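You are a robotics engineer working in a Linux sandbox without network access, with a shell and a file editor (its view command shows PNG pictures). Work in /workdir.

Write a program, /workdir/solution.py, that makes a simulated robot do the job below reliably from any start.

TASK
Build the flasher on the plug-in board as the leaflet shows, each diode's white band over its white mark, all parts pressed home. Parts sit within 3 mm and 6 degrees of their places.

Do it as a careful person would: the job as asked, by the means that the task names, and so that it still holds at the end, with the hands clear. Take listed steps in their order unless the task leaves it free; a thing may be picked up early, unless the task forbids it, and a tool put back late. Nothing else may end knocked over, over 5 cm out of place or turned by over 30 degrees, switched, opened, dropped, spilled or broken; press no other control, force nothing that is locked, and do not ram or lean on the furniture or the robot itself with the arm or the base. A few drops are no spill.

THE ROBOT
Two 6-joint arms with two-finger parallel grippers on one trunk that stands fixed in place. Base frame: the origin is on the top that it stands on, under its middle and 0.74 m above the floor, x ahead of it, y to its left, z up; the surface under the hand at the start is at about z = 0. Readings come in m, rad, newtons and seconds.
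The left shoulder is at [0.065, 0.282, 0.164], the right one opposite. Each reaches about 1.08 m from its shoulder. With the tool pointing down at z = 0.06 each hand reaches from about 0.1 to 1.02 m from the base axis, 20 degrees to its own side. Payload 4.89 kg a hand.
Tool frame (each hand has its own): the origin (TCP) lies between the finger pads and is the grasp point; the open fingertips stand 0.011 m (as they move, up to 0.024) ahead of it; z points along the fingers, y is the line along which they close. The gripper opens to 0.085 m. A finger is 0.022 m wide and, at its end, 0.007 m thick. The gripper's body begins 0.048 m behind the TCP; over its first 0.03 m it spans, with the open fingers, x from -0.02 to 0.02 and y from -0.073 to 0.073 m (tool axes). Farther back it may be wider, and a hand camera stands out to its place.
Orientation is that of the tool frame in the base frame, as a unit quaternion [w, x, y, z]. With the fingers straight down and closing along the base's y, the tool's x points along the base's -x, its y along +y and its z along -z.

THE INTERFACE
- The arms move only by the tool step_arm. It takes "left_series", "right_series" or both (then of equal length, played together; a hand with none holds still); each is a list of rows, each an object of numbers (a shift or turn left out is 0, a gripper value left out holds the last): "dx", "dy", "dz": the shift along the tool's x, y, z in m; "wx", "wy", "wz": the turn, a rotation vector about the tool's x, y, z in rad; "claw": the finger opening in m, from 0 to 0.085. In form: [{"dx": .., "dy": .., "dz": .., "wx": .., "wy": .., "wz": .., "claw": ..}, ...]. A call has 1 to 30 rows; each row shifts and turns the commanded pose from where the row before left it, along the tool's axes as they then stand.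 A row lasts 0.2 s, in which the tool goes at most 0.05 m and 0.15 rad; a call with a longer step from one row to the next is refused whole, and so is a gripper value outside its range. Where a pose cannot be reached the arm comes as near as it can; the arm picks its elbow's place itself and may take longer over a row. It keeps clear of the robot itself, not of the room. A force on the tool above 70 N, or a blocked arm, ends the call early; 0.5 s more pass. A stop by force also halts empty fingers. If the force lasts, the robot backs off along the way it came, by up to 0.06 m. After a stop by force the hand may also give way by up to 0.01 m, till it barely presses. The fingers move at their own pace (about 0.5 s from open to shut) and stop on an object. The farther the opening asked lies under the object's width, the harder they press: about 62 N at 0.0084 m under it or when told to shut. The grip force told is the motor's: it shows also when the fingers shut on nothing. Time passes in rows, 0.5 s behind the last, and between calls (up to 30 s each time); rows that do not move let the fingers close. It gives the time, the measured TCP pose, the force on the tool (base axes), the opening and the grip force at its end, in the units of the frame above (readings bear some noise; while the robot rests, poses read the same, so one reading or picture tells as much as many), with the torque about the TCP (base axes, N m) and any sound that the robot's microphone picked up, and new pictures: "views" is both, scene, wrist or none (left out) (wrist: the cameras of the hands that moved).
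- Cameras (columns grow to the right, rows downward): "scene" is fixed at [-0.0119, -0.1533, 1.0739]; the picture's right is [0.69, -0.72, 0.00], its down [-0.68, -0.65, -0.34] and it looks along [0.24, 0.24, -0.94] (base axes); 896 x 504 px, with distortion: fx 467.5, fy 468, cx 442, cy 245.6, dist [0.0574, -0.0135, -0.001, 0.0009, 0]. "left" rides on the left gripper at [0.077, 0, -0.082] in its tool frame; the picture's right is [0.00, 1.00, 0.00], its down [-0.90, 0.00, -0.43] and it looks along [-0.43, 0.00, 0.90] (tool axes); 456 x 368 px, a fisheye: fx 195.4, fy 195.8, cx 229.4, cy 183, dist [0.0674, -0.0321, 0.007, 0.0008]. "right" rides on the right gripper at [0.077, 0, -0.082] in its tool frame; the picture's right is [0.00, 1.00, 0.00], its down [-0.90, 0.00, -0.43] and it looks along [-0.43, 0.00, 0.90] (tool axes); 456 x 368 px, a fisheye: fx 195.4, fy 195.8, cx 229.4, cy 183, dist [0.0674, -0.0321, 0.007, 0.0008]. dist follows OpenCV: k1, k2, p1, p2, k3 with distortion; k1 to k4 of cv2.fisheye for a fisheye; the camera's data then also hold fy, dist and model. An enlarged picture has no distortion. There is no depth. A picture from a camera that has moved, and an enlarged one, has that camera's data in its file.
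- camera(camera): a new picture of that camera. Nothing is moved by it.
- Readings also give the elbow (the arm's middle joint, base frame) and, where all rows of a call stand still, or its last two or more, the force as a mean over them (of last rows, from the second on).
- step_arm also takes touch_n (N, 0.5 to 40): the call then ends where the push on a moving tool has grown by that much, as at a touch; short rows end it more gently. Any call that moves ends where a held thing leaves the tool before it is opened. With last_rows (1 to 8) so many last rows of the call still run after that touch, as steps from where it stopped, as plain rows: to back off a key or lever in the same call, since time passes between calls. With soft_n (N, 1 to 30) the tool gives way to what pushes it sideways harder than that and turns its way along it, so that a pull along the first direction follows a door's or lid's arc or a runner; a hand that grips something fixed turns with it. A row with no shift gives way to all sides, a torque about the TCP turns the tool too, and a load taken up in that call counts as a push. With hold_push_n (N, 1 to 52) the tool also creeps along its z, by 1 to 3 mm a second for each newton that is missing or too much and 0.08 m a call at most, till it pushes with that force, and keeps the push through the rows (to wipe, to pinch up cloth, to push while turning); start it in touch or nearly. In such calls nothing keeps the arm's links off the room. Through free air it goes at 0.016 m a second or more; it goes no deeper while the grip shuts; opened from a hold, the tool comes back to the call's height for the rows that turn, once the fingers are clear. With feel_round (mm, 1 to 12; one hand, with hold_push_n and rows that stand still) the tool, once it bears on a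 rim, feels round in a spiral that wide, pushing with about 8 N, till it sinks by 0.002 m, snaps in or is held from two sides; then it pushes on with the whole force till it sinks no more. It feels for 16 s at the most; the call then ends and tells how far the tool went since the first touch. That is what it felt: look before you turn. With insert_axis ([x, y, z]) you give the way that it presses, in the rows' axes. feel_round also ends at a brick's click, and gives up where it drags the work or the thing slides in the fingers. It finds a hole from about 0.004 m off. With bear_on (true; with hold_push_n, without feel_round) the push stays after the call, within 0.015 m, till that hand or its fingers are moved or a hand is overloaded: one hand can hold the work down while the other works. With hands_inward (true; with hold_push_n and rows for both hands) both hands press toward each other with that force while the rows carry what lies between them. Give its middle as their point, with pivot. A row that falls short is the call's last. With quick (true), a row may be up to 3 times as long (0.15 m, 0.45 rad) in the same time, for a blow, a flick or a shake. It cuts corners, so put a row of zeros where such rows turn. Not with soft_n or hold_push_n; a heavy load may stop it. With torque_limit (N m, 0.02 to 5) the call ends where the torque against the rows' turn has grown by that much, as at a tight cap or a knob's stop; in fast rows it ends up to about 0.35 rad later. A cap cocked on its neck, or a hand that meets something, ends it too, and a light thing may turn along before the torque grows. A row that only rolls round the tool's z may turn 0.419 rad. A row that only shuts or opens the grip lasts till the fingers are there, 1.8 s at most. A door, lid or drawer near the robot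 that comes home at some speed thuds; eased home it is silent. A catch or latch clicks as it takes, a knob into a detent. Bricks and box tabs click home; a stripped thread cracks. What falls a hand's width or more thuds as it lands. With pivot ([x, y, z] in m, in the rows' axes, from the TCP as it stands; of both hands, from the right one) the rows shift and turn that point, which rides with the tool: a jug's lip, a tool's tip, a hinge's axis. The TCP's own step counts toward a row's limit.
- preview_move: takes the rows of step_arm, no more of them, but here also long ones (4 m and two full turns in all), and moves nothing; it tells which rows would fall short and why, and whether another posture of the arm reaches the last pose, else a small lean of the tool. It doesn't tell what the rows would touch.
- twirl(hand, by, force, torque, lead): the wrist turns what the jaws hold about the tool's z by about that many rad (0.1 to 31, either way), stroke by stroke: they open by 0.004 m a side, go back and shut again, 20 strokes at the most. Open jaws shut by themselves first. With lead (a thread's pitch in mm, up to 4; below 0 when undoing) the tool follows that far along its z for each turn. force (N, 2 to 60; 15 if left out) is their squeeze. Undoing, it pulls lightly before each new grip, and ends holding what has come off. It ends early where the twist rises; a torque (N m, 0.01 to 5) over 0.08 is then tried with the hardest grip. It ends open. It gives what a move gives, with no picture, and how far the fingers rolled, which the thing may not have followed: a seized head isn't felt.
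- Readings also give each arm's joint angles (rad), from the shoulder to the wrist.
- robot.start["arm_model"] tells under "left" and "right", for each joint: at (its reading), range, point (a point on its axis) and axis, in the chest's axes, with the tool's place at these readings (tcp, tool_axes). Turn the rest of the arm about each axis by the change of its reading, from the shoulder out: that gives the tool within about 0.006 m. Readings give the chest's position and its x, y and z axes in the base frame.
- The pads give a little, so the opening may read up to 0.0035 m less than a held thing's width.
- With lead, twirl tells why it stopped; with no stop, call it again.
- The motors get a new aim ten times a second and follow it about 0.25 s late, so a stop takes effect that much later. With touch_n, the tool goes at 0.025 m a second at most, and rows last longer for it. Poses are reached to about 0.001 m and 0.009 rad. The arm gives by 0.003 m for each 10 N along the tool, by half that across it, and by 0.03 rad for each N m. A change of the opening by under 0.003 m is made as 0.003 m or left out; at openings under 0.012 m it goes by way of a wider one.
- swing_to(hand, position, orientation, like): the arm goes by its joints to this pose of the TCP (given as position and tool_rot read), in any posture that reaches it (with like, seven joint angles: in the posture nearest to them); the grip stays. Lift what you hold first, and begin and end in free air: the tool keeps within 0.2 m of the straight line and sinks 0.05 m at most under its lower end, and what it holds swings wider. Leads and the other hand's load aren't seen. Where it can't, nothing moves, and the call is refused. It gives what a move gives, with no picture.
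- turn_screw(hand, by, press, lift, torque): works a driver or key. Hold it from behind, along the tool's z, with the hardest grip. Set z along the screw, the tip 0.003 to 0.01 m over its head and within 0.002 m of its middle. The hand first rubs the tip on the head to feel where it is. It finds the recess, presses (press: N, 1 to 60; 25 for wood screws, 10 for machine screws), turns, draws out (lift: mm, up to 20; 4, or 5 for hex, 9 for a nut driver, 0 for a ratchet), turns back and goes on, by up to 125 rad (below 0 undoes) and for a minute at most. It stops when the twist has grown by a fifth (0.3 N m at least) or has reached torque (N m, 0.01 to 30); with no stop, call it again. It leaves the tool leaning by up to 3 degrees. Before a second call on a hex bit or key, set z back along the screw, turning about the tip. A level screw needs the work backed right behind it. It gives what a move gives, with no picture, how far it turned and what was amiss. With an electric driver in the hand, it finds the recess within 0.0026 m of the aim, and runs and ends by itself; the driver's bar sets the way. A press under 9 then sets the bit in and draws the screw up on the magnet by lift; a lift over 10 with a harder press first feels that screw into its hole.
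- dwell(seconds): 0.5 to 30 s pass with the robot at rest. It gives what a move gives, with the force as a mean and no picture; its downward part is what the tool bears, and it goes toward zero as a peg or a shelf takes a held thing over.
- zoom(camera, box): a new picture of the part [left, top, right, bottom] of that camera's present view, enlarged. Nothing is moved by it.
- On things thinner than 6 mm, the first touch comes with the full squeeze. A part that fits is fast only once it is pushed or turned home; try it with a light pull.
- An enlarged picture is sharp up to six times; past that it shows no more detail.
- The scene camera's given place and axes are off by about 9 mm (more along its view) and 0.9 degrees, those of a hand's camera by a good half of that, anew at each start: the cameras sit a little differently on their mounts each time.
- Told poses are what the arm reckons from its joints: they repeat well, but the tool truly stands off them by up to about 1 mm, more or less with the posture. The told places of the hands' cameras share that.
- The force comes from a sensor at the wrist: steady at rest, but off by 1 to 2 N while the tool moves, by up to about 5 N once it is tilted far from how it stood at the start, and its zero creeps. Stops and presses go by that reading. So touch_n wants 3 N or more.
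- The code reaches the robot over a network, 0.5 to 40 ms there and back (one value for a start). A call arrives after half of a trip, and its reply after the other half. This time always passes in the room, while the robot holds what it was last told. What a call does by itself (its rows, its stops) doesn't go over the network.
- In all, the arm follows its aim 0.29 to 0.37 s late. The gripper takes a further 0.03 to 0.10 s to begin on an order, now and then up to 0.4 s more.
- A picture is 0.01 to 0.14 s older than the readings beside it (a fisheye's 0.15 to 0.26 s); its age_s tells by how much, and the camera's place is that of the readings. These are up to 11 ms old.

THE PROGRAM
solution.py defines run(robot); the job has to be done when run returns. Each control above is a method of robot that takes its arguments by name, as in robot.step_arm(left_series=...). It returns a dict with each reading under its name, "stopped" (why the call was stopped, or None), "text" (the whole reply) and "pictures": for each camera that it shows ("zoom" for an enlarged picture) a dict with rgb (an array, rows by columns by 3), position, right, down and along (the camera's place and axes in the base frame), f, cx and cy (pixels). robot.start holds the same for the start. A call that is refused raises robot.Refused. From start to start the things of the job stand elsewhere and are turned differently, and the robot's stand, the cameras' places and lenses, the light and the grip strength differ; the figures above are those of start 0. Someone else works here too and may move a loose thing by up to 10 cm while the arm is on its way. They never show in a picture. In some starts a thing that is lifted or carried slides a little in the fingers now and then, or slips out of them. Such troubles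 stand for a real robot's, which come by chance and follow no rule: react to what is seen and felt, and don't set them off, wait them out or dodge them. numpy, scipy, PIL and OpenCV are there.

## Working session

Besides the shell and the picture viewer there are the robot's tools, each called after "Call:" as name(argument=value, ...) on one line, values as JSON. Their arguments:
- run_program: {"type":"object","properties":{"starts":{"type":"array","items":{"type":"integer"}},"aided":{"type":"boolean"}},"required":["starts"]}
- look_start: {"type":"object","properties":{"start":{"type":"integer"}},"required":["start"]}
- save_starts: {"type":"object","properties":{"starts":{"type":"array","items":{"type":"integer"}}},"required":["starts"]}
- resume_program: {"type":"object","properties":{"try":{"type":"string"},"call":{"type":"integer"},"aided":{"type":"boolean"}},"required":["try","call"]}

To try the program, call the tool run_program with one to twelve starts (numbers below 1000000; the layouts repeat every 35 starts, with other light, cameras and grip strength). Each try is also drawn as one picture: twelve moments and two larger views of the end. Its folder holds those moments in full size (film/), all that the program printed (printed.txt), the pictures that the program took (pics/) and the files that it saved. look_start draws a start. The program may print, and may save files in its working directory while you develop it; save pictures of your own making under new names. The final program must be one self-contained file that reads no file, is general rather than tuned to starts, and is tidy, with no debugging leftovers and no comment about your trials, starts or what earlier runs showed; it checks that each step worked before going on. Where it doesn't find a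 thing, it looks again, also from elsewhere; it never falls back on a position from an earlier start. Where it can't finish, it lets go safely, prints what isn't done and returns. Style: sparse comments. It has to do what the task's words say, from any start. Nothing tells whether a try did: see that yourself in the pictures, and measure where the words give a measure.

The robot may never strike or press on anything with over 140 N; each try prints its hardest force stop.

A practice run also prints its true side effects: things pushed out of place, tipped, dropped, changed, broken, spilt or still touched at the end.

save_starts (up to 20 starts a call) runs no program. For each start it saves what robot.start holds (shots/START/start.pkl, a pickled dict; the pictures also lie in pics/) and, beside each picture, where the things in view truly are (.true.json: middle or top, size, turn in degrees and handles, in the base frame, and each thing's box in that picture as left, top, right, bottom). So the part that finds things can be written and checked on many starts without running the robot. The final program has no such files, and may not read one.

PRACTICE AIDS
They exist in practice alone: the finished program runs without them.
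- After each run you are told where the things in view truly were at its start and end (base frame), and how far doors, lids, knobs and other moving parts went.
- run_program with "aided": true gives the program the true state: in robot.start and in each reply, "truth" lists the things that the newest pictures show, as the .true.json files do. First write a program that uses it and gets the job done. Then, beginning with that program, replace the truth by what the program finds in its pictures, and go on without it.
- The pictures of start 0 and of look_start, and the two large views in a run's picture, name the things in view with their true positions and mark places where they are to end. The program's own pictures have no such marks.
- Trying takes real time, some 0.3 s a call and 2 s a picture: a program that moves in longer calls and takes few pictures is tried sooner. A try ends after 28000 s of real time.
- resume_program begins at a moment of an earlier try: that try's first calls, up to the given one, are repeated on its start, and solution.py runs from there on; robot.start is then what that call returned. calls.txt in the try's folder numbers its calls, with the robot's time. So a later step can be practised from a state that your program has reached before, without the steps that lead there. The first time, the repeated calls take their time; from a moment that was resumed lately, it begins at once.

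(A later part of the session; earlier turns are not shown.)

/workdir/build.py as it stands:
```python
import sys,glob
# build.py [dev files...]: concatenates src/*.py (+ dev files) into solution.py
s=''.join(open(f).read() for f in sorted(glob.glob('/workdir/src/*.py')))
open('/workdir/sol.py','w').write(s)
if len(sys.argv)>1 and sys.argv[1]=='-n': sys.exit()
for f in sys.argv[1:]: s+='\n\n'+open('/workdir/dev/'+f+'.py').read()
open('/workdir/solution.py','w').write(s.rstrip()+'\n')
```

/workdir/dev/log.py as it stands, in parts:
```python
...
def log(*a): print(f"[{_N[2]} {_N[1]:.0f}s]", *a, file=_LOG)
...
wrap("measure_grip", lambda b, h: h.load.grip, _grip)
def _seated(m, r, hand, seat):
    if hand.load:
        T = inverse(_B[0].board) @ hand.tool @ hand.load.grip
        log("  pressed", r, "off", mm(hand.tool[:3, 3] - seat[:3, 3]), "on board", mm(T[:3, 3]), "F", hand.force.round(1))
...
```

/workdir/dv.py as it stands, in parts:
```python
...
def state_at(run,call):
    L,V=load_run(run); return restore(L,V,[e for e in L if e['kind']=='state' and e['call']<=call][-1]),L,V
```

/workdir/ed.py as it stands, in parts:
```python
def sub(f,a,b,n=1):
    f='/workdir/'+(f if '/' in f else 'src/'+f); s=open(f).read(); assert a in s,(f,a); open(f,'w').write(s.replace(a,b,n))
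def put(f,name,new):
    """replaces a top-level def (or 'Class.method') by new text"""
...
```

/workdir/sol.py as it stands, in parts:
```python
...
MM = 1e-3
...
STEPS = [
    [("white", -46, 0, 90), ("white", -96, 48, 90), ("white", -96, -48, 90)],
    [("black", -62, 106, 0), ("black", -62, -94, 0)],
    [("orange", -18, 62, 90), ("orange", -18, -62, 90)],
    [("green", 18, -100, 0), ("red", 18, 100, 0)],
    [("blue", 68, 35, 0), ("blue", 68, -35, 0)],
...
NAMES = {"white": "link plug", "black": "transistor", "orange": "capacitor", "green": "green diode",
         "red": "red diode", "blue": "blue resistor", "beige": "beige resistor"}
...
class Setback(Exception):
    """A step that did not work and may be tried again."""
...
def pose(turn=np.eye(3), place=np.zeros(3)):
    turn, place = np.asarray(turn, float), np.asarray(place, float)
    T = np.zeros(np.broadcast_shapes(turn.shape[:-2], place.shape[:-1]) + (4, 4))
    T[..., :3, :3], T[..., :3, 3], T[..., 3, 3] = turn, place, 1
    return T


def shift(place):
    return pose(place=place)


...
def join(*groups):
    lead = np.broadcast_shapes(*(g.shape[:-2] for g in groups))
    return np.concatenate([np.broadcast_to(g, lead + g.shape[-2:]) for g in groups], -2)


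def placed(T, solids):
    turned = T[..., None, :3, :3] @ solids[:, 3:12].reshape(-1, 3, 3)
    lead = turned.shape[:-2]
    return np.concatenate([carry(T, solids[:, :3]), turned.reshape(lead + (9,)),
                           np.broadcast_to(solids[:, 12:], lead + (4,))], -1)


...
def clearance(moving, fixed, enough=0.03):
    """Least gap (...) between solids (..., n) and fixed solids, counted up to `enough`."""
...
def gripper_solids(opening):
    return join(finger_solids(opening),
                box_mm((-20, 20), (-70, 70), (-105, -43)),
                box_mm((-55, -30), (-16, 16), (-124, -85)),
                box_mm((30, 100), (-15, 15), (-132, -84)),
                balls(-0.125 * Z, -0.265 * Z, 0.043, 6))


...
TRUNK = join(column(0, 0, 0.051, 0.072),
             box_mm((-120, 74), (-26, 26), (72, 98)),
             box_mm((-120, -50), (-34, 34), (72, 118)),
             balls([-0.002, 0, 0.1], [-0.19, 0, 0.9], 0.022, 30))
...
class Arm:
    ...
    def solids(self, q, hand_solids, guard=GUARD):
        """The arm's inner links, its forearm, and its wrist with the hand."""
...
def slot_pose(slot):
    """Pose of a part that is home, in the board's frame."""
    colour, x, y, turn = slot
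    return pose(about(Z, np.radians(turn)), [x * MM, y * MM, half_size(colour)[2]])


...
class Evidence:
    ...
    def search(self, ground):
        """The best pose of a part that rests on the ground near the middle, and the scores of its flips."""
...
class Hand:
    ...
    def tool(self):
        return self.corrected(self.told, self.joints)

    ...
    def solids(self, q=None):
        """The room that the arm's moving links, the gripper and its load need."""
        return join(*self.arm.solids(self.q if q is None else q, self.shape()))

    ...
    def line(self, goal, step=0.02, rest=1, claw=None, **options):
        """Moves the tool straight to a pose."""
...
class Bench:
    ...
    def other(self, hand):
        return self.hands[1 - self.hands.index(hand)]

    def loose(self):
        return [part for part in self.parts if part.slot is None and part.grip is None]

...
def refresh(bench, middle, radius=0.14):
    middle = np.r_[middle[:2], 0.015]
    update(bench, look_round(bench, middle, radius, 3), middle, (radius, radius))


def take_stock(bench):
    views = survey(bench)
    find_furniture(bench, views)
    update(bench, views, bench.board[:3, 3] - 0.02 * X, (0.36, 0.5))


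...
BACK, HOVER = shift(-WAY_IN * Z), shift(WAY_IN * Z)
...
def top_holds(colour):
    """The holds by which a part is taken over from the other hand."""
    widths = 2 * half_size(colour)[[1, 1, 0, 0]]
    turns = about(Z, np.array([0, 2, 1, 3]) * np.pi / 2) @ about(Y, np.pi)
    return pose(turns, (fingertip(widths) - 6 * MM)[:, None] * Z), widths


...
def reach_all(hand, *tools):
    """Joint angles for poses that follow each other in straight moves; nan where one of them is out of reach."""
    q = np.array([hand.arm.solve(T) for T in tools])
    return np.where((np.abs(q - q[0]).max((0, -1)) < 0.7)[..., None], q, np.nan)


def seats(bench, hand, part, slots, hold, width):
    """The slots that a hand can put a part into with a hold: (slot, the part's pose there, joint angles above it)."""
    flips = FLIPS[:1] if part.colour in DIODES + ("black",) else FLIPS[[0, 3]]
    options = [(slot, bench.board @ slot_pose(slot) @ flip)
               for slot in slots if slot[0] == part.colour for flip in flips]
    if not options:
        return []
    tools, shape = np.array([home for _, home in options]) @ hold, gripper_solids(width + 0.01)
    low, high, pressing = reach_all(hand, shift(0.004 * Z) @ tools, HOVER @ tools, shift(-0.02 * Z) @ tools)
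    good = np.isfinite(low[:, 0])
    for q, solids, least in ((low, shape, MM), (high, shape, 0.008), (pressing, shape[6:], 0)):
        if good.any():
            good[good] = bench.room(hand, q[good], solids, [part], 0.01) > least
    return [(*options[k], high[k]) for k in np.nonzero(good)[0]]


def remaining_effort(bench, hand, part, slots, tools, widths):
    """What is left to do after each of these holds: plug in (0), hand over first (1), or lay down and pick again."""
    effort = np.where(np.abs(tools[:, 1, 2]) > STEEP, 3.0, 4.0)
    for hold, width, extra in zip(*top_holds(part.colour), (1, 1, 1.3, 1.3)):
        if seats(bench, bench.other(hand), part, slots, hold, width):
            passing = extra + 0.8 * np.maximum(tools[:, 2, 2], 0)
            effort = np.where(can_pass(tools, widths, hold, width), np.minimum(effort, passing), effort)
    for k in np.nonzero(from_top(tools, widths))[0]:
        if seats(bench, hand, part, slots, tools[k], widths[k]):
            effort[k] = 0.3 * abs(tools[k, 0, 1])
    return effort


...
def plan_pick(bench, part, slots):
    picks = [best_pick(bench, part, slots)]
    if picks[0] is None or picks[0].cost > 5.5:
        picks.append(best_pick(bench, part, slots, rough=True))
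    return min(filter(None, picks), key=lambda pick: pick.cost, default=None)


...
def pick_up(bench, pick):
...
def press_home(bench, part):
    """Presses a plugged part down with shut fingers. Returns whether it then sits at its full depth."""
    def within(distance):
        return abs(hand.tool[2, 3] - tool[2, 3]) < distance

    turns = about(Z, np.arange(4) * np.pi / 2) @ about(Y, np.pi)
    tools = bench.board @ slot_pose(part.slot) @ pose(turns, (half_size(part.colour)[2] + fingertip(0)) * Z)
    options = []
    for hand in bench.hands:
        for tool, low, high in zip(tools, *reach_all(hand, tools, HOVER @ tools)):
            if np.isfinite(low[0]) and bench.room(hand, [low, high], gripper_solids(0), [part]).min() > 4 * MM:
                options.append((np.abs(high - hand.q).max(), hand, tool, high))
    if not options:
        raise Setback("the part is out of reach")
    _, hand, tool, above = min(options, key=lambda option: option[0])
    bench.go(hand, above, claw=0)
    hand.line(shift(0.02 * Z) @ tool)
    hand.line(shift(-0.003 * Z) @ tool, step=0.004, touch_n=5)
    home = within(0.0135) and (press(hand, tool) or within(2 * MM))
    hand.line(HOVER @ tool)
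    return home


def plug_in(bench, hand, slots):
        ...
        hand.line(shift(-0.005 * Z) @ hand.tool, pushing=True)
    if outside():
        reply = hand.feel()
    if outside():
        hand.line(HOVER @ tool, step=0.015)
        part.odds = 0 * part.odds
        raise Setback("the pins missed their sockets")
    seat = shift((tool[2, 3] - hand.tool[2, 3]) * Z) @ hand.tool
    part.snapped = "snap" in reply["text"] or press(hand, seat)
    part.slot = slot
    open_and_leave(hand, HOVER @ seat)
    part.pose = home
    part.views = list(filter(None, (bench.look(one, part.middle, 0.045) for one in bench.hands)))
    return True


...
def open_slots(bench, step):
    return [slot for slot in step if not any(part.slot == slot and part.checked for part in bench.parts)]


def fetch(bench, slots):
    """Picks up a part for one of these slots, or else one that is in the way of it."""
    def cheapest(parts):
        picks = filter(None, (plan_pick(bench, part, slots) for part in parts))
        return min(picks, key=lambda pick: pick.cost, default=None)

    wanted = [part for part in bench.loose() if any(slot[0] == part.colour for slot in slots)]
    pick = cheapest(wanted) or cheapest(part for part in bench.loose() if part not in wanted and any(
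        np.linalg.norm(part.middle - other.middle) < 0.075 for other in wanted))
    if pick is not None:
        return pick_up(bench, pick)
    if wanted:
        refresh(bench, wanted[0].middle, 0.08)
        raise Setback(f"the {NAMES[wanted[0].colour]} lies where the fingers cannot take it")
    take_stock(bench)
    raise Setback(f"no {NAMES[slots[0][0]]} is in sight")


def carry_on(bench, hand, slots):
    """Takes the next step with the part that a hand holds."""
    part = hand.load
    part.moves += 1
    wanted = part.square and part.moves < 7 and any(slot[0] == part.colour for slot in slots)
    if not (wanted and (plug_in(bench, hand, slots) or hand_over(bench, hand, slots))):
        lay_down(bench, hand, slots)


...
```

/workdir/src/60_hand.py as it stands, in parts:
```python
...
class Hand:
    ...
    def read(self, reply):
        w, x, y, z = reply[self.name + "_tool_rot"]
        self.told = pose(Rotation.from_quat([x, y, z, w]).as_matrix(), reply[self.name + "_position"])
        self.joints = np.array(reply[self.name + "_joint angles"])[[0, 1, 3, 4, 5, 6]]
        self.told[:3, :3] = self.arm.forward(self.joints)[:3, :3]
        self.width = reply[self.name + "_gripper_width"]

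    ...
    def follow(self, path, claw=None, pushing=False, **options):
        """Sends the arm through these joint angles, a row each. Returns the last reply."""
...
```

```bash
cd /workdir; awk '$1>=405 && $1<=413' runs/025_start50/follow.txt | cut -c1-190; echo; awk '$1>=445 && $1<=453' runs/025_start63/follow.txt | cut -c1-190; cat > pr.py <<'E'
import sys,re,glob,numpy as np
rows=[]
for d in sorted(sum([glob.glob('runs/'+a+'*') for a in sys.argv[1:]],[])):
    F={}
    for l in open(d+'/follow.txt'):
        F[int(l.split()[0])]=l
    L=open(d+'/log.txt').read().split('\n')
    for i,l in enumerate(L):
        if ' pressed ' in l:
            c=int(l[1:].split()[0]); off=eval(re.search(r'off (\[.*?\])',l)[1])[2]; ob=eval(re.search(r'on board (\[.*?\])',l)[1])[2]
            st=next((m for m in (re.search(r'standing (\w+) ([-\d.]+)',x) for x in L[i+1:i+4]) if m),None)
            g=lambda l:(eval(re.search(r'(\[[^\[]*?\]) miss',l)[1])[2],eval(re.search(r'F (\[.*?\])',l)[1])[2])
            n=sum(1 for k in range(c-5,c) if k in F and ' press ' in F[k])
            (z1,f1),(z2,f2)=g(F[c-1]),g(F[c])
            if st: rows.append((n,f1,z1-z2+off,off,ob-12.5,float(st[2]),f2))
R=np.array(rows); print(len(R))
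for n in np.unique(R[:,0]):
    r=R[R[:,0]==n]; print('calls',n,len(r),'F,pressed off,relaxed off,onboard,standing,F2\n',np.percentile(r[:,1:],[5,50,95],axis=0).round(1))
E
python3 pr.py 025
```

```text
407 646.0 l plug_in 4  [297.8, -110.7, 78.7] miss [0.0, -0.5, 0.2] 0.32 F [0.4, 0.0, -0.6] w 18.0
408 647.0 l plug_in 2  [297.7, -110.6, 72.5] miss [-0.1, -0.4, 0.0] 0.33 F [0.0, 0.2, -0.5] w 18.0
409 648.5 l plug_in 5 {'touch_n': 7} [297.9, -110.5, 61.0] miss [0.1, -0.3, 3.5] 0.26 F [0.3, -1.3, -0.8] w 18.0
410 650.1 l press 5 {'pushing': True} [297.9, -110.8, 54.4] miss [-0.0, -0.3, 8.9] 0.37 F [-3.4, 4.7, 15.6] w 18.0
411 652.0 l press 2 {'pushing': True} [297.9, -110.7, 54.4] miss [0.0, 0.1, -0.0] 0.11 F [1.2, -1.2, -6.2] w 18.0
413 656.0 l open_and_leave 5  [297.8, -110.5, 114.8] miss [-0.1, -0.0, 2.3] 0.26 F [0.1, 0.2, -1.3] w 30.4

447 663.0 l plug_in 4  [297.9, 90.6, 78.3] miss [0.3, 0.3, 0.1] 0.04 F [-0.6, -0.1, 0.4] w 18.1
448 663.9 l plug_in 2  [298.0, 90.6, 72.3] miss [0.4, 0.3, 0.1] 0.04 F [0.1, -0.1, 0.9] w 18.1
449 665.5 l plug_in 5 {'touch_n': 7} [297.7, 90.2, 61.5] miss [0.1, -0.1, 4.3] 0.1 F [0.5, -0.5, -5.5] w 18.1
450 667.2 l press 6 {'pushing': True} [297.5, 90.0, 54.5] miss [-0.2, -0.2, 9.3] 0.26 F [-5.3, 3.7, 18.2] w 18.1
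451 668.2 l press 2 {'pushing': True} [297.5, 90.0, 54.4] miss [-0.0, 0.0, -0.1] 0.11 F [-0.1, 0.0, -5.8] w 18.1
453 671.2 l open_and_leave 5  [297.9, 90.6, 114.5] miss [0.2, 0.4, 2.3] 0.21 F [0.1, -0.2, -0.2] w 30.9
147
calls 1.0 65 F,pressed off,relaxed off,onboard,standing,F2
 [[15.3  0.4  0.4  0.4  0.  -6.5]
 [20.7  1.4  1.3  1.3  0.9 -1.8]
 [28.1  2.4  2.2  2.2  2.   6.4]]
calls 2.0 81 F,pressed off,relaxed off,onboard,standing,F2
 [[25.7  0.1  0.1  0.1 -0.3 -6.6]
 [31.4  0.7  0.7  0.7  0.7 -3.1]
 [36.7  1.3  1.3  1.3  1.4  0.9]]
calls 3.0 1 F,pressed off,relaxed off,onboard,standing,F2
 [[42.5 -1.  -1.  -1.   0.7 -0.5]
 [42.5 -1.  -1.  -1.   0.7 -0.5]
 [42.5 -1.  -1.  -1.   0.7 -0.5]]
```

```bash
cd /workdir; sed -n 408,413p runs/025_start50/calls.txt; cat > solution.py <<'E'
import numpy as np
def run(robot):
    def show(tag, r):
        t = [x for x in r.get("truth", []) if "green" in x["name"]]
        print(tag, np.round(r["left_position"], 4), np.round(r["left_force"], 1), r["stopped"], "snap" in r["text"], t and {k: v for k, v in t[0].items() if k in ("middle", "centre", "size", "tilt", "top")})
    show("start", robot.step_arm(left_series=[{"dz": 0.0}], views="wrist"))
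    for k in range(3):
        show("push", robot.step_arm(left_series=[{"dz": 0.002}] * 2 + [{"dz": 0.0}], views="wrist"))
    show("back", robot.step_arm(left_series=[{"dz": -0.005}] * 4 + [{"dz": 0.0}] * 2, views="wrist"))
    show("open", robot.step_arm(left_series=[{"claw": 0.03}], views="wrist"))
    show("up", robot.step_arm(left_series=[{"dz": -0.02}] * 3, views="wrist"))
E
```

```text
408 647.0 s step_arm
409 648.5 s step_arm
410 650.1 s step_arm
411 652.0 s step_arm
412 654.4 s step_arm
413 656.0 s step_arm
```

Call:
resume_program(try="025_start50", call=410, aided=true)

```text
start 50: the program ran to its end; ended at 661 s after 7 calls; force stops 0; side effects: none; picture: runs/026_start50/film.png
truly, at the start (base frame, m): white link plug middle [0.069, 0.229, 0.009], turned -1.0 degrees; beige resistor middle [0.126, 0.051, 0.009], turned -104.0 degrees; red diode middle [0.107, -0.001, 0.009], turned -39.0 degrees; orange capacitor middle [0.269, 0.402, 0.009], turned 149.0 degrees; blue resistor middle [0.571, 0.244, 0.009], turned -81.0 degrees; white link plug middle [0.428, 0.284, 0.009], turned -160.0 degrees; black transistor middle [0.425, 0.21, 0.015], turned 149.0 degrees; orange capacitor middle [0.175, -0.177, 0.009], turned -3.0 degrees; blue resistor middle [0.07, -0.116, 0.009], turned -71.0 degrees; green diode middle [0.28, -0.177, 0.013], turned -85.0 degrees; white link plug middle [0.019, -0.195, 0.009], turned -73.0 degrees; beige resistor middle [0.438, 0.022, 0.009], turned 3.0 degrees; black transistor middle [0.243, -0.369, 0.015], turned 138.0 degrees; flasher leaflet middle [0.564, -0.09, 0.133], turned -101.0 degrees; parts holder middle [0.28, 0.24, 0.01], turned -90.0 degrees; parts holder middle [0.28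, -0.26, 0.01], turned -90.0 degrees
truly, at the end (base frame, m): white link plug middle [0.184, 0.038, 0.028], turned 90.0 degrees; beige resistor middle [0.126, 0.051, 0.009], turned -104.0 degrees; red diode middle [0.107, -0.001, 0.009], turned -39.0 degrees; orange capacitor middle [0.262, -0.072, 0.028], turned 90.0 degrees; blue resistor middle [0.571, 0.244, 0.009], turned -81.0 degrees; white link plug middle [0.184, -0.058, 0.028], turned 90.0 degrees; black transistor middle [0.218, 0.096, 0.028], turned -90.0 degrees; orange capacitor middle [0.262, 0.052, 0.028], turned -90.0 degrees; blue resistor middle [0.07, -0.116, 0.009], turned -71.0 degrees; green diode middle [0.298, -0.11, 0.028], turned -90.0 degrees; white link plug middle [0.234, -0.01, 0.028], turned -90.0 degrees; beige resistor middle [0.438, 0.022, 0.009], turned 3.0 degrees; black transistor middle [0.218, -0.104, 0.028], turned -90.0 degrees; parts holder middle [0.28, -0.26, 0.01], turned -90.0 degrees; flasher leaflet middle [0.564, -0.09, 0.133], turned -101.0 degrees; parts holder middle [0.28, 0.24, 0.01], turned -90.0 degrees
truly, parts that move: teal kit box lid flap turns from 90 (shut) to 0 (open) degrees: 0 at the start, 0 to 0 on the way, 0 at the end
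start [ 0.2977 -0.1108  0.0545] [-3.5  4.8 15.7] None False {'centre': [0.298, -0.11, 0.03], 'size': [0.018, 0.038, 0.042], 'tilt': 1}
push [ 0.2978 -0.1106  0.0532] [-4.5  6.5 21.6] None False {'centre': [0.298, -0.11, 0.029], 'size': [0.018, 0.038, 0.042], 'tilt': 1}
push [ 0.2976 -0.1106  0.0531] [-6.   8.9 30.8] None False {'centre': [0.298, -0.11, 0.028], 'size': [0.018, 0.038, 0.042], 'tilt': 0}
push [ 0.2975 -0.1105  0.053 ] [-7.6 11.6 40.6] None False {'centre': [0.298, -0.11, 0.028], 'size': [0.018, 0.038, 0.042], 'tilt': 0}
back [ 0.2977 -0.1104  0.0531] [ 1.2 -1.1 -6.9] None False {'centre': [0.298, -0.11, 0.028], 'size': [0.018, 0.038, 0.042], 'tilt': 0}
open [ 0.2976 -0.1103  0.0511] [ 0.3 -0.1 -0.2] None False {'centre': [0.298, -0.11, 0.028], 'size': [0.018, 0.038, 0.042], 'tilt': 0}
up [ 0.2986 -0.1098  0.1154] [ 0.  -0.4 -1.2] None False {'centre': [0.298, -0.11, 0.028], 'size': [0.018, 0.038, 0.042], 'tilt': 0}
```

```bash
cd /workdir; python3 - <<'E'
from ed import *
put('85_work.py','press','''
def press(hand, part, seat):
    """Pushes a part ever harder toward a pose until it has snapped in and sinks no more."""
    for depth in (0.012, 0.016, 0.019, 0.022):
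        height = hand.tool[2, 3]
        reply = hand.line(shift(-depth * Z) @ seat, step=0.004, pushing=True)
        part.snapped |= "snap" in reply["text"]
        if reply["stopped"] or (part.snapped and height - hand.tool[2, 3] < 0.4 * MM):
            break
    hand.line(shift(-2 * MM * Z) @ hand.tool, step=0.01, pushing=True)
''')
sub('85_work.py','''    home = within(0.0135) and (press(hand, tool) or within(2 * MM))
    hand.line(HOVER @ tool)
''','''    if within(0.0135):
        press(hand, part, tool)
    home = within(3.5 * MM if part.snapped else 2 * MM)
    hand.line(HOVER @ tool)
''')
sub('85_work.py','''    part.snapped = "snap" in reply["text"] or press(hand, seat)
''','''    part.snapped = "snap" in reply["text"]
    press(hand, part, seat)
''')
sub('80_holds.py','''    tools, shape = np.array([home for _, home in options]) @ hold, gripper_solids(width + 0.01)
    low, high, pressing = reach_all(hand, shift(0.004 * Z) @ tools, HOVER @ tools, shift(-0.02 * Z) @ tools)
    good = np.isfinite(low[:, 0])
''','''    homes, shape = np.array([home for _, home in options]), gripper_solids(width + 0.01)
    tools, strays = homes @ hold, join(TRUNK, *(other.solids() for other in bench.loose() if other is not part))
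    low, high, pressing = reach_all(hand, shift(0.004 * Z) @ tools, HOVER @ tools, shift(-0.02 * Z) @ tools)
    good = np.isfinite(low[:, 0]) & (clearance(placed(homes, part.shape), strays) > 3 * MM)
''')
sub('80_holds.py','''def remaining_effort(''','''def has_seat(bench, part, slots):
    return any(seats(bench, hand, part, slots, hold, width)
               for hand in bench.hands for hold, width in zip(*top_holds(part.colour)))


def remaining_effort(''')
put('90_run.py','fetch','''
def fetch(bench, slots):
    """Picks up a part for one of these slots, or else one that is in the way of that part or of its slot."""
    def picks(parts):
        return filter(None, (plan_pick(bench, part, slots) for part in parts))

    def lying_near(places, reach):
        gaps = {part: np.linalg.norm(np.array(places) - part.middle, axis=1).min() for part in bench.loose()}
        return sorted((part for part in gaps if gaps[part] < reach), key=gaps.get)

    wanted = [part for part in bench.loose() if any(slot[0] == part.colour for slot in slots)]
    if not wanted:
        take_stock(bench)
        raise Setback(f"no {NAMES[slots[0][0]]} is in sight")
    ready = [part for part in wanted if has_seat(bench, part, slots)]
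    if ready:
        places, reach, trouble = [part.middle for part in ready], 0.075, "lies where the fingers cannot take it"
    else:
        places, reach, trouble = [(bench.board @ slot_pose(slot))[:3, 3] for slot in slots], 0.12, "has no free place"
    pick = min(picks(ready), key=lambda pick: pick.cost, default=None)
    pick = pick or next(picks(part for part in lying_near(places, reach) if part not in ready), None)
    if pick is None:
        refresh(bench, places[0], 0.08)
        raise Setback(f"the {NAMES[(ready or wanted)[0].colour]} {trouble}")
    pick_up(bench, pick)
''')
sub('dev/log.py','''def _seated(m, r, hand, seat):
    if hand.load:''','''def _seated(m, r, hand, part, seat):
    r = part.snapped
    if hand.load:''')
E
python3 build.py log; awk 'length>120{print FILENAME":"FNR": "$0}' src/*.py; python3 unused.py; python3 - <<'E'
from dv import *
import sol
b,L,V=state_at('025_start51',307)
def fake(bench,k):
    w=k.part.pose@k.hold; print(k.part.colour,k.hand.name,k.cost,k.width,np.degrees(np.arccos(-w[2,2])),k.hold.round(3))
sol.pick_up=fake
sol.fetch(b,open_slots(b,STEPS[1]))
E
```

```text
unused def run
attrs never read set()
blank runs [] short gaps []
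green left 4.590664678373181 0.018000000000000002 0.022479063839831635 [[ 1.     0.     0.    -0.   ]
 [ 0.    -1.     0.     0.   ]
 [ 0.     0.    -1.     0.018]
 [ 0.     0.     0.     1.   ]]
```

Call:
run_program(starts=[51,86,64,65,66,67,68,69,59,39])

```text
start 51: the program ran to its end; ended at 1395 s after 960 calls; force stops 22, the hardest at 107 N; side effects: none; picture: runs/027_start51/film.png
truly, at the start (base frame, m): white link plug middle [0.234, 0.471, 0.009], turned -8.0 degrees; beige resistor middle [0.5, 0.308, 0.009], turned 46.0 degrees; red diode middle [0.107, 0.224, 0.009], turned 23.0 degrees; orange capacitor middle [0.351, 0.454, 0.009], turned -28.0 degrees; blue resistor middle [0.521, 0.455, 0.009], turned 56.0 degrees; white link plug middle [0.426, 0.25, 0.009], turned 106.0 degrees; black transistor middle [0.309, 0.524, 0.015], turned 120.0 degrees; orange capacitor middle [0.143, 0.079, 0.009], turned 162.0 degrees; blue resistor middle [0.186, -0.03, 0.009], turned 21.0 degrees; green diode middle [0.273, 0.002, 0.028], turned 47.0 degrees; white link plug middle [0.407, -0.078, 0.009], turned -124.0 degrees; beige resistor middle [0.485, 0.075, 0.009], turned 63.0 degrees; black transistor middle [0.492, -0.07, 0.015], turned 65.0 degrees; flasher leaflet middle [0.634, 0.024, 0.133], turned -88.0 degrees; parts holder middle [0.33, -0.16, 0.01], turned -90.0 degrees; parts holder middle [0.33, 0.34, 0.01], turned -90.0 degrees
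truly, at the end (base frame, m): white link plug middle [0.284, 0.09, 0.028], turned -90.0 degrees; beige resistor middle [0.5, 0.308, 0.009], turned 46.0 degrees; red diode middle [0.107, 0.224, 0.009], turned 23.0 degrees; orange capacitor middle [0.351, 0.454, 0.009], turned -28.0 degrees; blue resistor middle [0.521, 0.455, 0.009], turned 56.0 degrees; white link plug middle [0.234, 0.138, 0.028], turned 90.0 degrees; black transistor middle [0.219, 0.292, 0.041], turned -52.0 degrees; orange capacitor middle [0.143, 0.079, 0.009], turned 162.0 degrees; blue resistor middle [0.312, -0.161, 0.029], turned 109.0 degrees; green diode middle [0.273, 0.002, 0.036], turned 47.0 degrees; white link plug middle [0.234, 0.042, 0.028], turned -90.0 degrees; beige resistor middle [0.485, 0.075, 0.009], turned 63.0 degrees; black transistor middle [0.268, 0.196, 0.028], turned -90.0 degrees; horseshoe core middle [0.43, -0.595, 0.036], turned -86.0 degrees; red coil middle [0.332, -0.62, 0.024], turned -96.0 degrees; thumb nut middle [0.305, -0.53, 0.007], turned -90.0 degrees
truly, parts that move: teal kit box lid flap turns from 90 (shut) to 0 (open) degrees: 0 at the start, 0 to 0 on the way, 0 at the end
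Not finished: it took too many tries. Not plugged in: transistor, capacitor, capacitor, green diode, red diode, blue resistor, blue resistor, beige resistor, beige resistor.
seated 4 cpu 110 wall 1403 robot 1395 {'slip': 26, 'the right arm was stopped': 6, 'the left arm was stopped': 4, 'the green diode is not where it wa': 1, 'feel': 2, 'the pins missed their sockets': 2, 'the part is hard to see in the fin': 2, 'no transistor is in sight': 1}

start 86: the program ran to its end; ended at 1565 s after 973 calls; force stops 15, the hardest at 119 N; side effects: none; picture: runs/027_start86/film.png
truly, at the start (base frame, m): white link plug middle [0.234, 0.471, 0.009], turned -8.0 degrees; beige resistor middle [0.5, 0.308, 0.009], turned 46.0 degrees; red diode middle [0.107, 0.224, 0.009], turned 23.0 degrees; orange capacitor middle [0.351, 0.454, 0.009], turned -28.0 degrees; blue resistor middle [0.521, 0.455, 0.009], turned 56.0 degrees; white link plug middle [0.426, 0.25, 0.009], turned 106.0 degrees; black transistor middle [0.309, 0.524, 0.015], turned 120.0 degrees; orange capacitor middle [0.143, 0.079, 0.009], turned 162.0 degrees; blue resistor middle [0.186, -0.03, 0.009], turned 21.0 degrees; green diode middle [0.273, 0.002, 0.028], turned 47.0 degrees; white link plug middle [0.407, -0.078, 0.009], turned -124.0 degrees; beige resistor middle [0.485, 0.075, 0.009], turned 63.0 degrees; black transistor middle [0.492, -0.07, 0.015], turned 65.0 degrees; flasher leaflet middle [0.634, 0.024, 0.133], turned -88.0 degrees; parts holder middle [0.33, 0.34, 0.01], turned -90.0 degrees; parts holder middle [0.33, -0.16, 0.01], turned -90.0 degrees
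truly, at the end (base frame, m): white link plug middle [0.234, 0.042, 0.028], turned -90.0 degrees; beige resistor middle [0.5, 0.308, 0.009], turned 46.0 degrees; red diode middle [0.107, 0.224, 0.009], turned 23.0 degrees; orange capacitor middle [0.351, 0.454, 0.009], turned -28.0 degrees; blue resistor middle [0.521, 0.455, 0.009], turned 56.0 degrees; white link plug middle [0.284, 0.09, 0.028], turned 90.0 degrees; black transistor middle [0.292, 0.322, 0.035], turned -94.0 degrees; orange capacitor middle [0.143, 0.079, 0.009], turned 162.0 degrees; blue resistor middle [0.186, -0.03, 0.009], turned 21.0 degrees; green diode middle [0.273, 0.002, 0.037], turned 47.0 degrees; white link plug middle [0.234, 0.138, 0.028], turned -90.0 degrees; beige resistor middle [0.485, 0.075, 0.009], turned 63.0 degrees; black transistor middle [0.268, 0.196, 0.028], turned -90.0 degrees; horseshoe core middle [0.43, -0.595, 0.036], turned -86.0 degrees; red coil middle [0.332, -0.62, 0.024], turned -96.0 degrees; thumb nut middle [0.305, -0.53, 0.007], turned -90.0 degrees
truly, parts that move: teal kit box lid flap turns from 90 (shut) to 0 (open) degrees: 0 at the start, 0 to 0 on the way, 0 at the end; teal kit box lid turns from 90 (shut) to 0 (open) degrees: 0 at the start, 0 to 0 on the way, 0 at the end
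Not finished: it took too many tries. Not plugged in: transistor, capacitor, capacitor, green diode, red diode, blue resistor, blue resistor, beige resistor, beige resistor.
seated 4 cpu 101 wall 1474 robot 1565 {'feel': 3, 'slip': 37, 'the left arm was stopped': 2, 'short': 1, 'the right arm was stopped': 2, 'the pins missed their sockets': 2, 'the part is hard to see in the fin': 2}

start 64: the program ran to its end; ended at 932 s after 593 calls; force stops 0; side effects: none; picture: runs/027_start64/film.png
truly, at the start (base frame, m): white link plug middle [0.477, 0.083, 0.009], turned 46.0 degrees; beige resistor middle [0.109, 0.006, 0.009], turned 45.0 degrees; red diode middle [0.222, 0.102, 0.009], turned -29.0 degrees; orange capacitor middle [0.154, 0.257, 0.009], turned 37.0 degrees; blue resistor middle [0.43, 0.291, 0.009], turned 88.0 degrees; white link plug middle [0.493, -0.048, 0.009], turned -4.0 degrees; black transistor middle [0.304, 0.331, 0.015], turned -117.0 degrees; orange capacitor middle [0.185, 0.015, 0.009], turned -178.0 degrees; blue resistor middle [0.438, -0.227, 0.009], turned 179.0 degrees; green diode middle [0.108, -0.184, 0.009], turned 109.0 degrees; white link plug middle [0.162, -0.081, 0.009], turned -25.0 degrees; beige resistor middle [0.447, -0.441, 0.009], turned -163.0 degrees; black transistor middle [0.227, -0.425, 0.015], turned 7.0 degrees; flasher leaflet middle [0.646, -0.091, 0.133], turned -96.0 degrees; parts holder middle [0.33, 0.19, 0.01], turned -90.0 degrees; parts holder middle [0.33, -0.31, 0.01], turned -90.0 degrees
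truly, at the end (base frame, m): white link plug middle [0.234, -0.108, 0.028], turned 90.0 degrees; beige resistor middle [0.398, -0.16, 0.028], turned -90.0 degrees; red diode middle [0.348, 0.04, 0.028], turned -90.0 degrees; orange capacitor middle [0.312, 0.002, 0.028], turned 90.0 degrees; blue resistor middle [0.398, -0.095, 0.028], turned 90.0 degrees; white link plug middle [0.284, -0.06, 0.028], turned -90.0 degrees; black transistor middle [0.268, 0.046, 0.028], turned -90.0 degrees; orange capacitor middle [0.312, -0.122, 0.028], turned 90.0 degrees; blue resistor middle [0.398, -0.025, 0.028], turned 90.0 degrees; green diode middle [0.348, -0.16, 0.028], turned -90.0 degrees; white link plug middle [0.234, -0.012, 0.028], turned -90.0 degrees; beige resistor middle [0.398, 0.04, 0.028], turned -90.0 degrees; black transistor middle [0.268, -0.154, 0.028], turned -90.0 degrees; horseshoe core middle [0.43, -0.745, 0.036], turned -86.0 degrees; thumb nut middle [0.305, -0.68, 0.007], turned -90.0 degrees
seated 13 cpu 44 wall 921 robot 932 {'feel': 2}

start 65: the program ran to its end; ended at 934 s after 615 calls; force stops 0; side effects: none; picture: runs/027_start65/film.png
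truly, at the start (base frame, m): white link plug middle [0.279, 0.335, 0.009], turned -87.0 degrees; beige resistor middle [0.531, 0.265, 0.009], turned -167.0 degrees; red diode middle [0.28, 0.166, 0.021], turned 91.0 degrees; orange capacitor middle [0.471, 0.15, 0.009], turned -174.0 degrees; blue resistor middle [0.482, 0.089, 0.009], turned -157.0 degrees; white link plug middle [0.499, 0.029, 0.009], turned 64.0 degrees; black transistor middle [0.392, 0.358, 0.015], turned 154.0 degrees; orange capacitor middle [0.002, -0.177, 0.009], turned -126.0 degrees; blue resistor middle [0.147, 0.016, 0.009], turned -124.0 degrees; green diode middle [0.489, -0.076, 0.009], turned -3.0 degrees; white link plug middle [0.115, -0.23, 0.009], turned 13.0 degrees; beige resistor middle [0.491, -0.204, 0.009], turned -34.0 degrees; black transistor middle [0.168, -0.074, 0.015], turned -27.0 degrees; flasher leaflet middle [0.642, -0.032, 0.133], turned -91.0 degrees; parts holder middle [0.33, -0.26, 0.01], turned -90.0 degrees; parts holder middle [0.33, 0.24, 0.01], turned -90.0 degrees
truly, at the end (base frame, m): white link plug middle [0.234, -0.058, 0.028], turned -90.0 degrees; beige resistor middle [0.398, -0.11, 0.028], turned -90.0 degrees; red diode middle [0.348, 0.09, 0.028], turned -90.0 degrees; orange capacitor middle [0.312, -0.072, 0.028], turned -90.0 degrees; blue resistor middle [0.398, -0.045, 0.028], turned 90.0 degrees; white link plug middle [0.284, -0.01, 0.028], turned 90.0 degrees; black transistor middle [0.268, -0.104, 0.028], turned -90.0 degrees; orange capacitor middle [0.312, 0.052, 0.028], turned 90.0 degrees; blue resistor middle [0.398, 0.025, 0.028], turned -90.0 degrees; green diode middle [0.348, -0.11, 0.028], turned -90.0 degrees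; white link plug middle [0.234, 0.038, 0.028], turned 90.0 degrees; beige resistor middle [0.398, 0.09, 0.028], turned -90.0 degrees; black transistor middle [0.268, 0.096, 0.028], turned -90.0 degrees; horseshoe core middle [0.43, -0.695, 0.036], turned -86.0 degrees; thumb nut middle [0.305, -0.63, 0.007], turned -90.0 degrees; red coil middle [0.332, -0.72, 0.024], turned -96.0 degrees
seated 13 cpu 48 wall 930 robot 934 {'the red diode is not where it was': 1}

start 66: the program ran to its end; ended at 884 s after 576 calls; force stops 0; side effects: none; picture: runs/027_start66/film.png
truly, at the start (base frame, m): white link plug middle [0.475, 0.184, 0.009], turned 102.0 degrees; beige resistor middle [0.172, 0.319, 0.009], turned 102.0 degrees; red diode middle [0.322, 0.326, 0.009], turned 150.0 degrees; orange capacitor middle [0.361, 0.159, 0.009], turned 91.0 degrees; blue resistor middle [0.608, 0.244, 0.009], turned 172.0 degrees; white link plug middle [0.474, 0.118, 0.009], turned 45.0 degrees; black transistor middle [0.162, 0.091, 0.015], turned 8.0 degrees; orange capacitor middle [0.505, -0.232, 0.009], turned 121.0 degrees; blue resistor middle [0.331, -0.17, 0.026], turned -90.0 degrees; green diode middle [0.098, -0.249, 0.009], turned 39.0 degrees; white link plug middle [0.153, 0.015, 0.009], turned -84.0 degrees; beige resistor middle [0.151, -0.155, 0.009], turned 155.0 degrees; black transistor middle [0.467, -0.04, 0.015], turned -170.0 degrees; flasher leaflet middle [0.656, -0.041, 0.133], turned -89.0 degrees; parts holder middle [0.33, -0.26, 0.01], turned -90.0 degrees; parts holder middle [0.33, 0.24, 0.01], turned -90.0 degrees
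truly, at the end (base frame, m): white link plug middle [0.234, 0.038, 0.028], turned -90.0 degrees; beige resistor middle [0.398, 0.09, 0.028], turned -90.0 degrees; red diode middle [0.348, 0.09, 0.029], turned -90.0 degrees; orange capacitor middle [0.312, 0.052, 0.028], turned 90.0 degrees; blue resistor middle [0.398, 0.025, 0.028], turned -90.0 degrees; white link plug middle [0.234, -0.058, 0.028], turned 90.0 degrees; black transistor middle [0.268, -0.104, 0.028], turned -90.0 degrees; orange capacitor middle [0.312, -0.072, 0.028], turned 90.0 degrees; blue resistor middle [0.398, -0.045, 0.028], turned -90.0 degrees; green diode middle [0.348, -0.11, 0.028], turned -90.0 degrees; white link plug middle [0.284, -0.01, 0.028], turned -90.0 degrees; beige resistor middle [0.398, -0.11, 0.028], turned 90.0 degrees; black transistor middle [0.268, 0.096, 0.028], turned -90.0 degrees; horseshoe core middle [0.43, -0.695, 0.036], turned -86.0 degrees; thumb nut middle [0.305, -0.63, 0.007], turned -90.0 degrees; red coil middle [0.332, -0.72, 0.024], turned -96.0 degrees
truly, parts that move: teal kit box left lid wing turns from 90 (shut) to 0 (open) degrees: 0 at the start, 0 to 0 on the way, 0 at the end
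seated 13 cpu 44 wall 883 robot 884 {'feel': 1}

start 67: the program ran to its end; ended at 989 s after 640 calls; force stops 0; side effects: none; picture: runs/027_start67/film.png
truly, at the start (base frame, m): white link plug middle [0.278, 0.23, 0.009], turned 68.0 degrees; beige resistor middle [0.183, -0.163, 0.009], turned 103.0 degrees; red diode middle [0.489, 0.162, 0.009], turned -145.0 degrees; orange capacitor middle [0.471, 0.025, 0.009], turned -3.0 degrees; blue resistor middle [0.478, -0.159, 0.009], turned 69.0 degrees; white link plug middle [0.416, 0.26, 0.009], turned 43.0 degrees; black transistor middle [0.08, 0.053, 0.015], turned 51.0 degrees; orange capacitor middle [0.349, -0.298, 0.009], turned -176.0 degrees; blue resistor middle [0.204, -0.498, 0.009], turned -65.0 degrees; green diode middle [0.482, -0.062, 0.009], turned -20.0 degrees; beige resistor middle [0.475, -0.364, 0.009], turned -108.0 degrees; black transistor middle [0.466, -0.248, 0.015], turned 118.0 degrees; flasher leaflet middle [0.628, -0.177, 0.133], turned -92.0 degrees; parts holder middle [0.33, 0.14, 0.01], turned -90.0 degrees; parts holder middle [0.312, -0.38, 0.01], turned -91.0 degrees
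truly, at the end (base frame, m): white link plug middle [0.284, -0.11, 0.028], turned 90.0 degrees; beige resistor middle [0.398, -0.21, 0.028], turned -90.0 degrees; red diode middle [0.348, -0.01, 0.028], turned -90.0 degrees; orange capacitor middle [0.312, -0.172, 0.028], turned 90.0 degrees; blue resistor middle [0.398, -0.145, 0.028], turned 90.0 degrees; white link plug middle [0.234, -0.062, 0.028], turned 90.0 degrees; black transistor middle [0.268, -0.204, 0.028], turned -90.0 degrees; orange capacitor middle [0.312, -0.048, 0.028], turned -90.0 degrees; blue resistor middle [0.398, -0.075, 0.028], turned 90.0 degrees; green diode middle [0.348, -0.21, 0.028], turned -90.0 degrees; white link plug middle [0.234, -0.158, 0.028], turned -90.0 degrees; beige resistor middle [0.398, -0.01, 0.028], turned -90.0 degrees; black transistor middle [0.268, -0.004, 0.028], turned -90.0 degrees
truly, parts that move: teal kit box left lid wing turns from 90 (shut) to 0 (open) degrees: 0 at the start, 0 to 0 on the way, 0 at the end; teal kit box left back ear turns from 90 (shut) to 0 (open) degrees: 0 at the start, 0 to 0 on the way, 0 at the end; teal kit box lid turns from 90 (shut) to 0 (open) degrees: 0 at the start, 0 to 0 on the way, 0 at the end
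seated 13 cpu 47 wall 946 robot 989 {'short': 2, 'the fingers met something': 1, 'slip': 1}

start 68: the program ran to its end; ended at 912 s after 592 calls; force stops 0; side effects: none; picture: runs/027_start68/film.png
truly, at the start (base frame, m): white link plug middle [0.174, 0.222, 0.009], turned -61.0 degrees; beige resistor middle [0.098, -0.042, 0.009], turned 9.0 degrees; red diode middle [0.48, 0.158, 0.009], turned -99.0 degrees; orange capacitor middle [0.443, 0.317, 0.009], turned -11.0 degrees; blue resistor middle [0.114, 0.168, 0.009], turned 99.0 degrees; white link plug middle [0.091, 0.097, 0.009], turned 152.0 degrees; black transistor middle [0.301, 0.299, 0.015], turned 57.0 degrees; orange capacitor middle [0.175, -0.158, 0.009], turned 169.0 degrees; blue resistor middle [0.292, -0.411, 0.009], turned 29.0 degrees; green diode middle [0.471, -0.181, 0.009], turned 80.0 degrees; white link plug middle [0.265, -0.221, 0.009], turned 2.0 degrees; beige resistor middle [0.466, 0.056, 0.009], turned 97.0 degrees; black transistor middle [0.09, -0.278, 0.015], turned 67.0 degrees; flasher leaflet middle [0.639, -0.015, 0.133], turned -97.0 degrees; parts holder middle [0.33, -0.31, 0.01], turned -90.0 degrees; parts holder middle [0.33, 0.19, 0.01], turned -90.0 degrees
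truly, at the end (base frame, m): white link plug middle [0.234, -0.012, 0.028], turned 90.0 degrees; beige resistor middle [0.398, 0.04, 0.028], turned -90.0 degrees; red diode middle [0.348, 0.04, 0.028], turned -90.0 degrees; orange capacitor middle [0.312, -0.122, 0.028], turned -90.0 degrees; blue resistor middle [0.398, -0.095, 0.028], turned -90.0 degrees; white link plug middle [0.234, -0.108, 0.028], turned 90.0 degrees; black transistor middle [0.268, -0.154, 0.028], turned -90.0 degrees; orange capacitor middle [0.312, 0.002, 0.028], turned 90.0 degrees; blue resistor middle [0.398, -0.025, 0.028], turned -90.0 degrees; green diode middle [0.348, -0.16, 0.028], turned -90.0 degrees; white link plug middle [0.284, -0.06, 0.028], turned 90.0 degrees; beige resistor middle [0.398, -0.16, 0.028], turned 90.0 degrees; black transistor middle [0.268, 0.046, 0.028], turned -90.0 degrees; horseshoe core middle [0.43, -0.745, 0.036], turned -86.0 degrees; thumb nut middle [0.305, -0.68, 0.007], turned -90.0 degrees
truly, parts that move: teal kit box lid turns from 90 (shut) to 0 (open) degrees: 0 at the start, 0 to 0 on the way, 0 at the end; teal kit box lid flap turns from 90 (shut) to 0 (open) degrees: 0 at the start, 0 to 0 on the way, 0 at the end
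seated 13 cpu 45 wall 899 robot 912 {}

start 69: the program ran to its end; ended at 932 s after 592 calls; force stops 0; side effects: none; picture: runs/027_start69/film.png
truly, at the start (base frame, m): white link plug middle [0.418, 0.28, 0.009], turned -151.0 degrees; beige resistor middle [0.341, 0.302, 0.009], turned -35.0 degrees; red diode middle [0.411, 0.104, 0.009], turned -55.0 degrees; orange capacitor middle [0.113, -0.001, 0.009], turned 150.0 degrees; blue resistor middle [0.261, 0.338, 0.009], turned 28.0 degrees; white link plug middle [0.143, 0.103, 0.009], turned 109.0 degrees; black transistor middle [0.474, 0.169, 0.015], turned 177.0 degrees; orange capacitor middle [0.164, -0.351, 0.009], turned -129.0 degrees; blue resistor middle [0.543, -0.257, 0.009], turned 28.0 degrees; green diode middle [0.079, -0.128, 0.009], turned 173.0 degrees; white link plug middle [0.157, -0.102, 0.009], turned -72.0 degrees; beige resistor middle [0.381, -0.438, 0.009], turned 53.0 degrees; black transistor middle [0.088, -0.243, 0.015], turned 76.0 degrees; flasher leaflet middle [0.632, 0.015, 0.133], turned -96.0 degrees; parts holder middle [0.323, -0.325, 0.01], turned -86.0 degrees; parts holder middle [0.33, 0.19, 0.01], turned -90.0 degrees
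truly, at the end (base frame, m): white link plug middle [0.234, -0.012, 0.028], turned -90.0 degrees; beige resistor middle [0.398, 0.04, 0.028], turned 90.0 degrees; red diode middle [0.348, 0.04, 0.028], turned -90.0 degrees; orange capacitor middle [0.312, -0.122, 0.028], turned 90.0 degrees; blue resistor middle [0.398, -0.095, 0.028], turned 90.0 degrees; white link plug middle [0.234, -0.108, 0.028], turned 90.0 degrees; black transistor middle [0.268, 0.046, 0.028], turned -90.0 degrees; orange capacitor middle [0.312, 0.002, 0.028], turned -90.0 degrees; blue resistor middle [0.398, -0.025, 0.028], turned -90.0 degrees; green diode middle [0.348, -0.16, 0.029], turned -90.0 degrees; white link plug middle [0.284, -0.06, 0.028], turned -90.0 degrees; beige resistor middle [0.398, -0.16, 0.028], turned 90.0 degrees; black transistor middle [0.268, -0.154, 0.028], turned -90.0 degrees; horseshoe core middle [0.43, -0.745, 0.036], turned -86.0 degrees; thumb nut middle [0.305, -0.68, 0.007], turned -90.0 degrees
truly, parts that move: teal kit box left lid wing turns from 90 (shut) to 0 (open) degrees: 0 at the start, 0 to 0 on the way, 0 at the end; teal kit box lid flap turns from 90 (shut) to 0 (open) degrees: 0 at the start, 0 to 0 on the way, 0 at the end
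seated 13 cpu 44 wall 913 robot 932 {}

start 59: the program ran to its end; ended at 979 s after 646 calls; force stops 0; side effects: none; picture: runs/027_start59/film.png
truly, at the start (base frame, m): white link plug middle [0.281, 0.203, 0.009], turned 84.0 degrees; beige resistor middle [0.541, 0.292, 0.009], turned -79.0 degrees; red diode middle [0.24, 0.394, 0.009], turned 53.0 degrees; orange capacitor middle [0.196, 0.133, 0.009], turned 0.0 degrees; blue resistor middle [0.499, 0.026, 0.009], turned 122.0 degrees; white link plug middle [0.239, 0.204, 0.009], turned 89.0 degrees; black transistor middle [0.35, 0.199, 0.016], turned -2.0 degrees; orange capacitor middle [0.094, -0.083, 0.009], turned 176.0 degrees; blue resistor middle [0.502, -0.088, 0.009], turned -90.0 degrees; green diode middle [0.384, -0.126, 0.009], turned -94.0 degrees; white link plug middle [0.185, -0.214, 0.009], turned -128.0 degrees; beige resistor middle [0.469, -0.359, 0.009], turned -76.0 degrees; black transistor middle [0.496, -0.169, 0.015], turned 48.0 degrees; flasher leaflet middle [0.652, 0.01, 0.133], turned -94.0 degrees; parts holder middle [0.33, 0.29, 0.01], turned -90.0 degrees; parts holder middle [0.33, -0.21, 0.01], turned -90.0 degrees
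truly, at the end (base frame, m): white link plug middle [0.234, 0.088, 0.028], turned 90.0 degrees; beige resistor middle [0.398, -0.06, 0.028], turned -90.0 degrees; red diode middle [0.348, 0.14, 0.028], turned -90.0 degrees; orange capacitor middle [0.312, 0.102, 0.028], turned 90.0 degrees; blue resistor middle [0.398, 0.005, 0.028], turned 90.0 degrees; white link plug middle [0.284, 0.04, 0.028], turned -90.0 degrees; black transistor middle [0.268, 0.146, 0.028], turned -90.0 degrees; orange capacitor middle [0.312, -0.022, 0.028], turned 90.0 degrees; blue resistor middle [0.398, 0.075, 0.028], turned -90.0 degrees; green diode middle [0.348, -0.06, 0.028], turned -90.0 degrees; white link plug middle [0.234, -0.008, 0.028], turned -90.0 degrees; beige resistor middle [0.398, 0.14, 0.028], turned -90.0 degrees; black transistor middle [0.268, -0.054, 0.028], turned -90.0 degrees; horseshoe core middle [0.43, -0.645, 0.036], turned -86.0 degrees; red coil middle [0.332, -0.67, 0.024], turned -96.0 degrees; thumb nut middle [0.305, -0.58, 0.007], turned -90.0 degrees
truly, parts that move: teal kit box left lid wing turns from 90 (shut) to 0 (open) degrees: 0 at the start, 0 to 0 on the way, 0 at the end
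seated 13 cpu 49 wall 960 robot 979 {'the link plug lies where the finge': 1, 'feel': 2, 'slip': 1}

start 39: the program ran to its end; ended at 1305 s after 691 calls; force stops 0; side effects: none; picture: runs/027_start39/film.png
truly, at the start (base frame, m): white link plug middle [0.384, 0.714, 0.009], turned 84.0 degrees; beige resistor middle [0.144, 0.53, 0.009], turned 131.0 degrees; red diode middle [0.179, 0.344, 0.009], turned -112.0 degrees; orange capacitor middle [0.498, 0.492, 0.009], turned 134.0 degrees; blue resistor middle [0.416, 0.506, 0.009], turned -87.0 degrees; white link plug middle [0.1, 0.612, 0.009], turned -77.0 degrees; black transistor middle [0.275, 0.767, 0.015], turned 53.0 degrees; orange capacitor middle [0.494, 0.257, 0.009], turned 108.0 degrees; blue resistor middle [0.283, 0.172, 0.009], turned 119.0 degrees; green diode middle [0.236, -0.068, 0.009], turned -52.0 degrees; white link plug middle [0.101, 0.115, 0.009], turned -5.0 degrees; beige resistor middle [0.128, -0.019, 0.009], turned -113.0 degrees; black transistor middle [0.463, 0.185, 0.015], turned -171.0 degrees; parts holder middle [0.33, 0.09, 0.01], turned -90.0 degrees; parts case middle [0.135, 1.065, 0.009], turned -94.0 degrees; parts holder middle [0.33, 0.59, 0.01], turned -90.0 degrees
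truly, at the end (base frame, m): white link plug middle [0.234, 0.292, 0.028], turned 90.0 degrees; beige resistor middle [0.398, 0.44, 0.028], turned -90.0 degrees; red diode middle [0.348, 0.44, 0.028], turned -90.0 degrees; orange capacitor middle [0.312, 0.278, 0.028], turned 90.0 degrees; blue resistor middle [0.398, 0.305, 0.028], turned 90.0 degrees; white link plug middle [0.234, 0.388, 0.028], turned -90.0 degrees; black transistor middle [0.268, 0.246, 0.028], turned -90.0 degrees; orange capacitor middle [0.312, 0.402, 0.028], turned 90.0 degrees; blue resistor middle [0.398, 0.375, 0.028], turned 90.0 degrees; green diode middle [0.348, 0.24, 0.028], turned -90.0 degrees; white link plug middle [0.284, 0.34, 0.028], turned 90.0 degrees; beige resistor middle [0.398, 0.24, 0.028], turned -90.0 degrees; black transistor middle [0.268, 0.446, 0.028], turned -90.0 degrees; parts holder middle [0.33, 0.59, 0.01], turned -90.0 degrees; horseshoe core middle [0.43, -0.345, 0.036], turned -86.0 degrees
truly, parts that move: teal kit box lid flap turns from 90 (shut) to 0 (open) degrees: 0 at the start, 0 to 0 on the way, 0 at the end
seated 13 cpu 125 wall 1229 robot 1305 {}
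```

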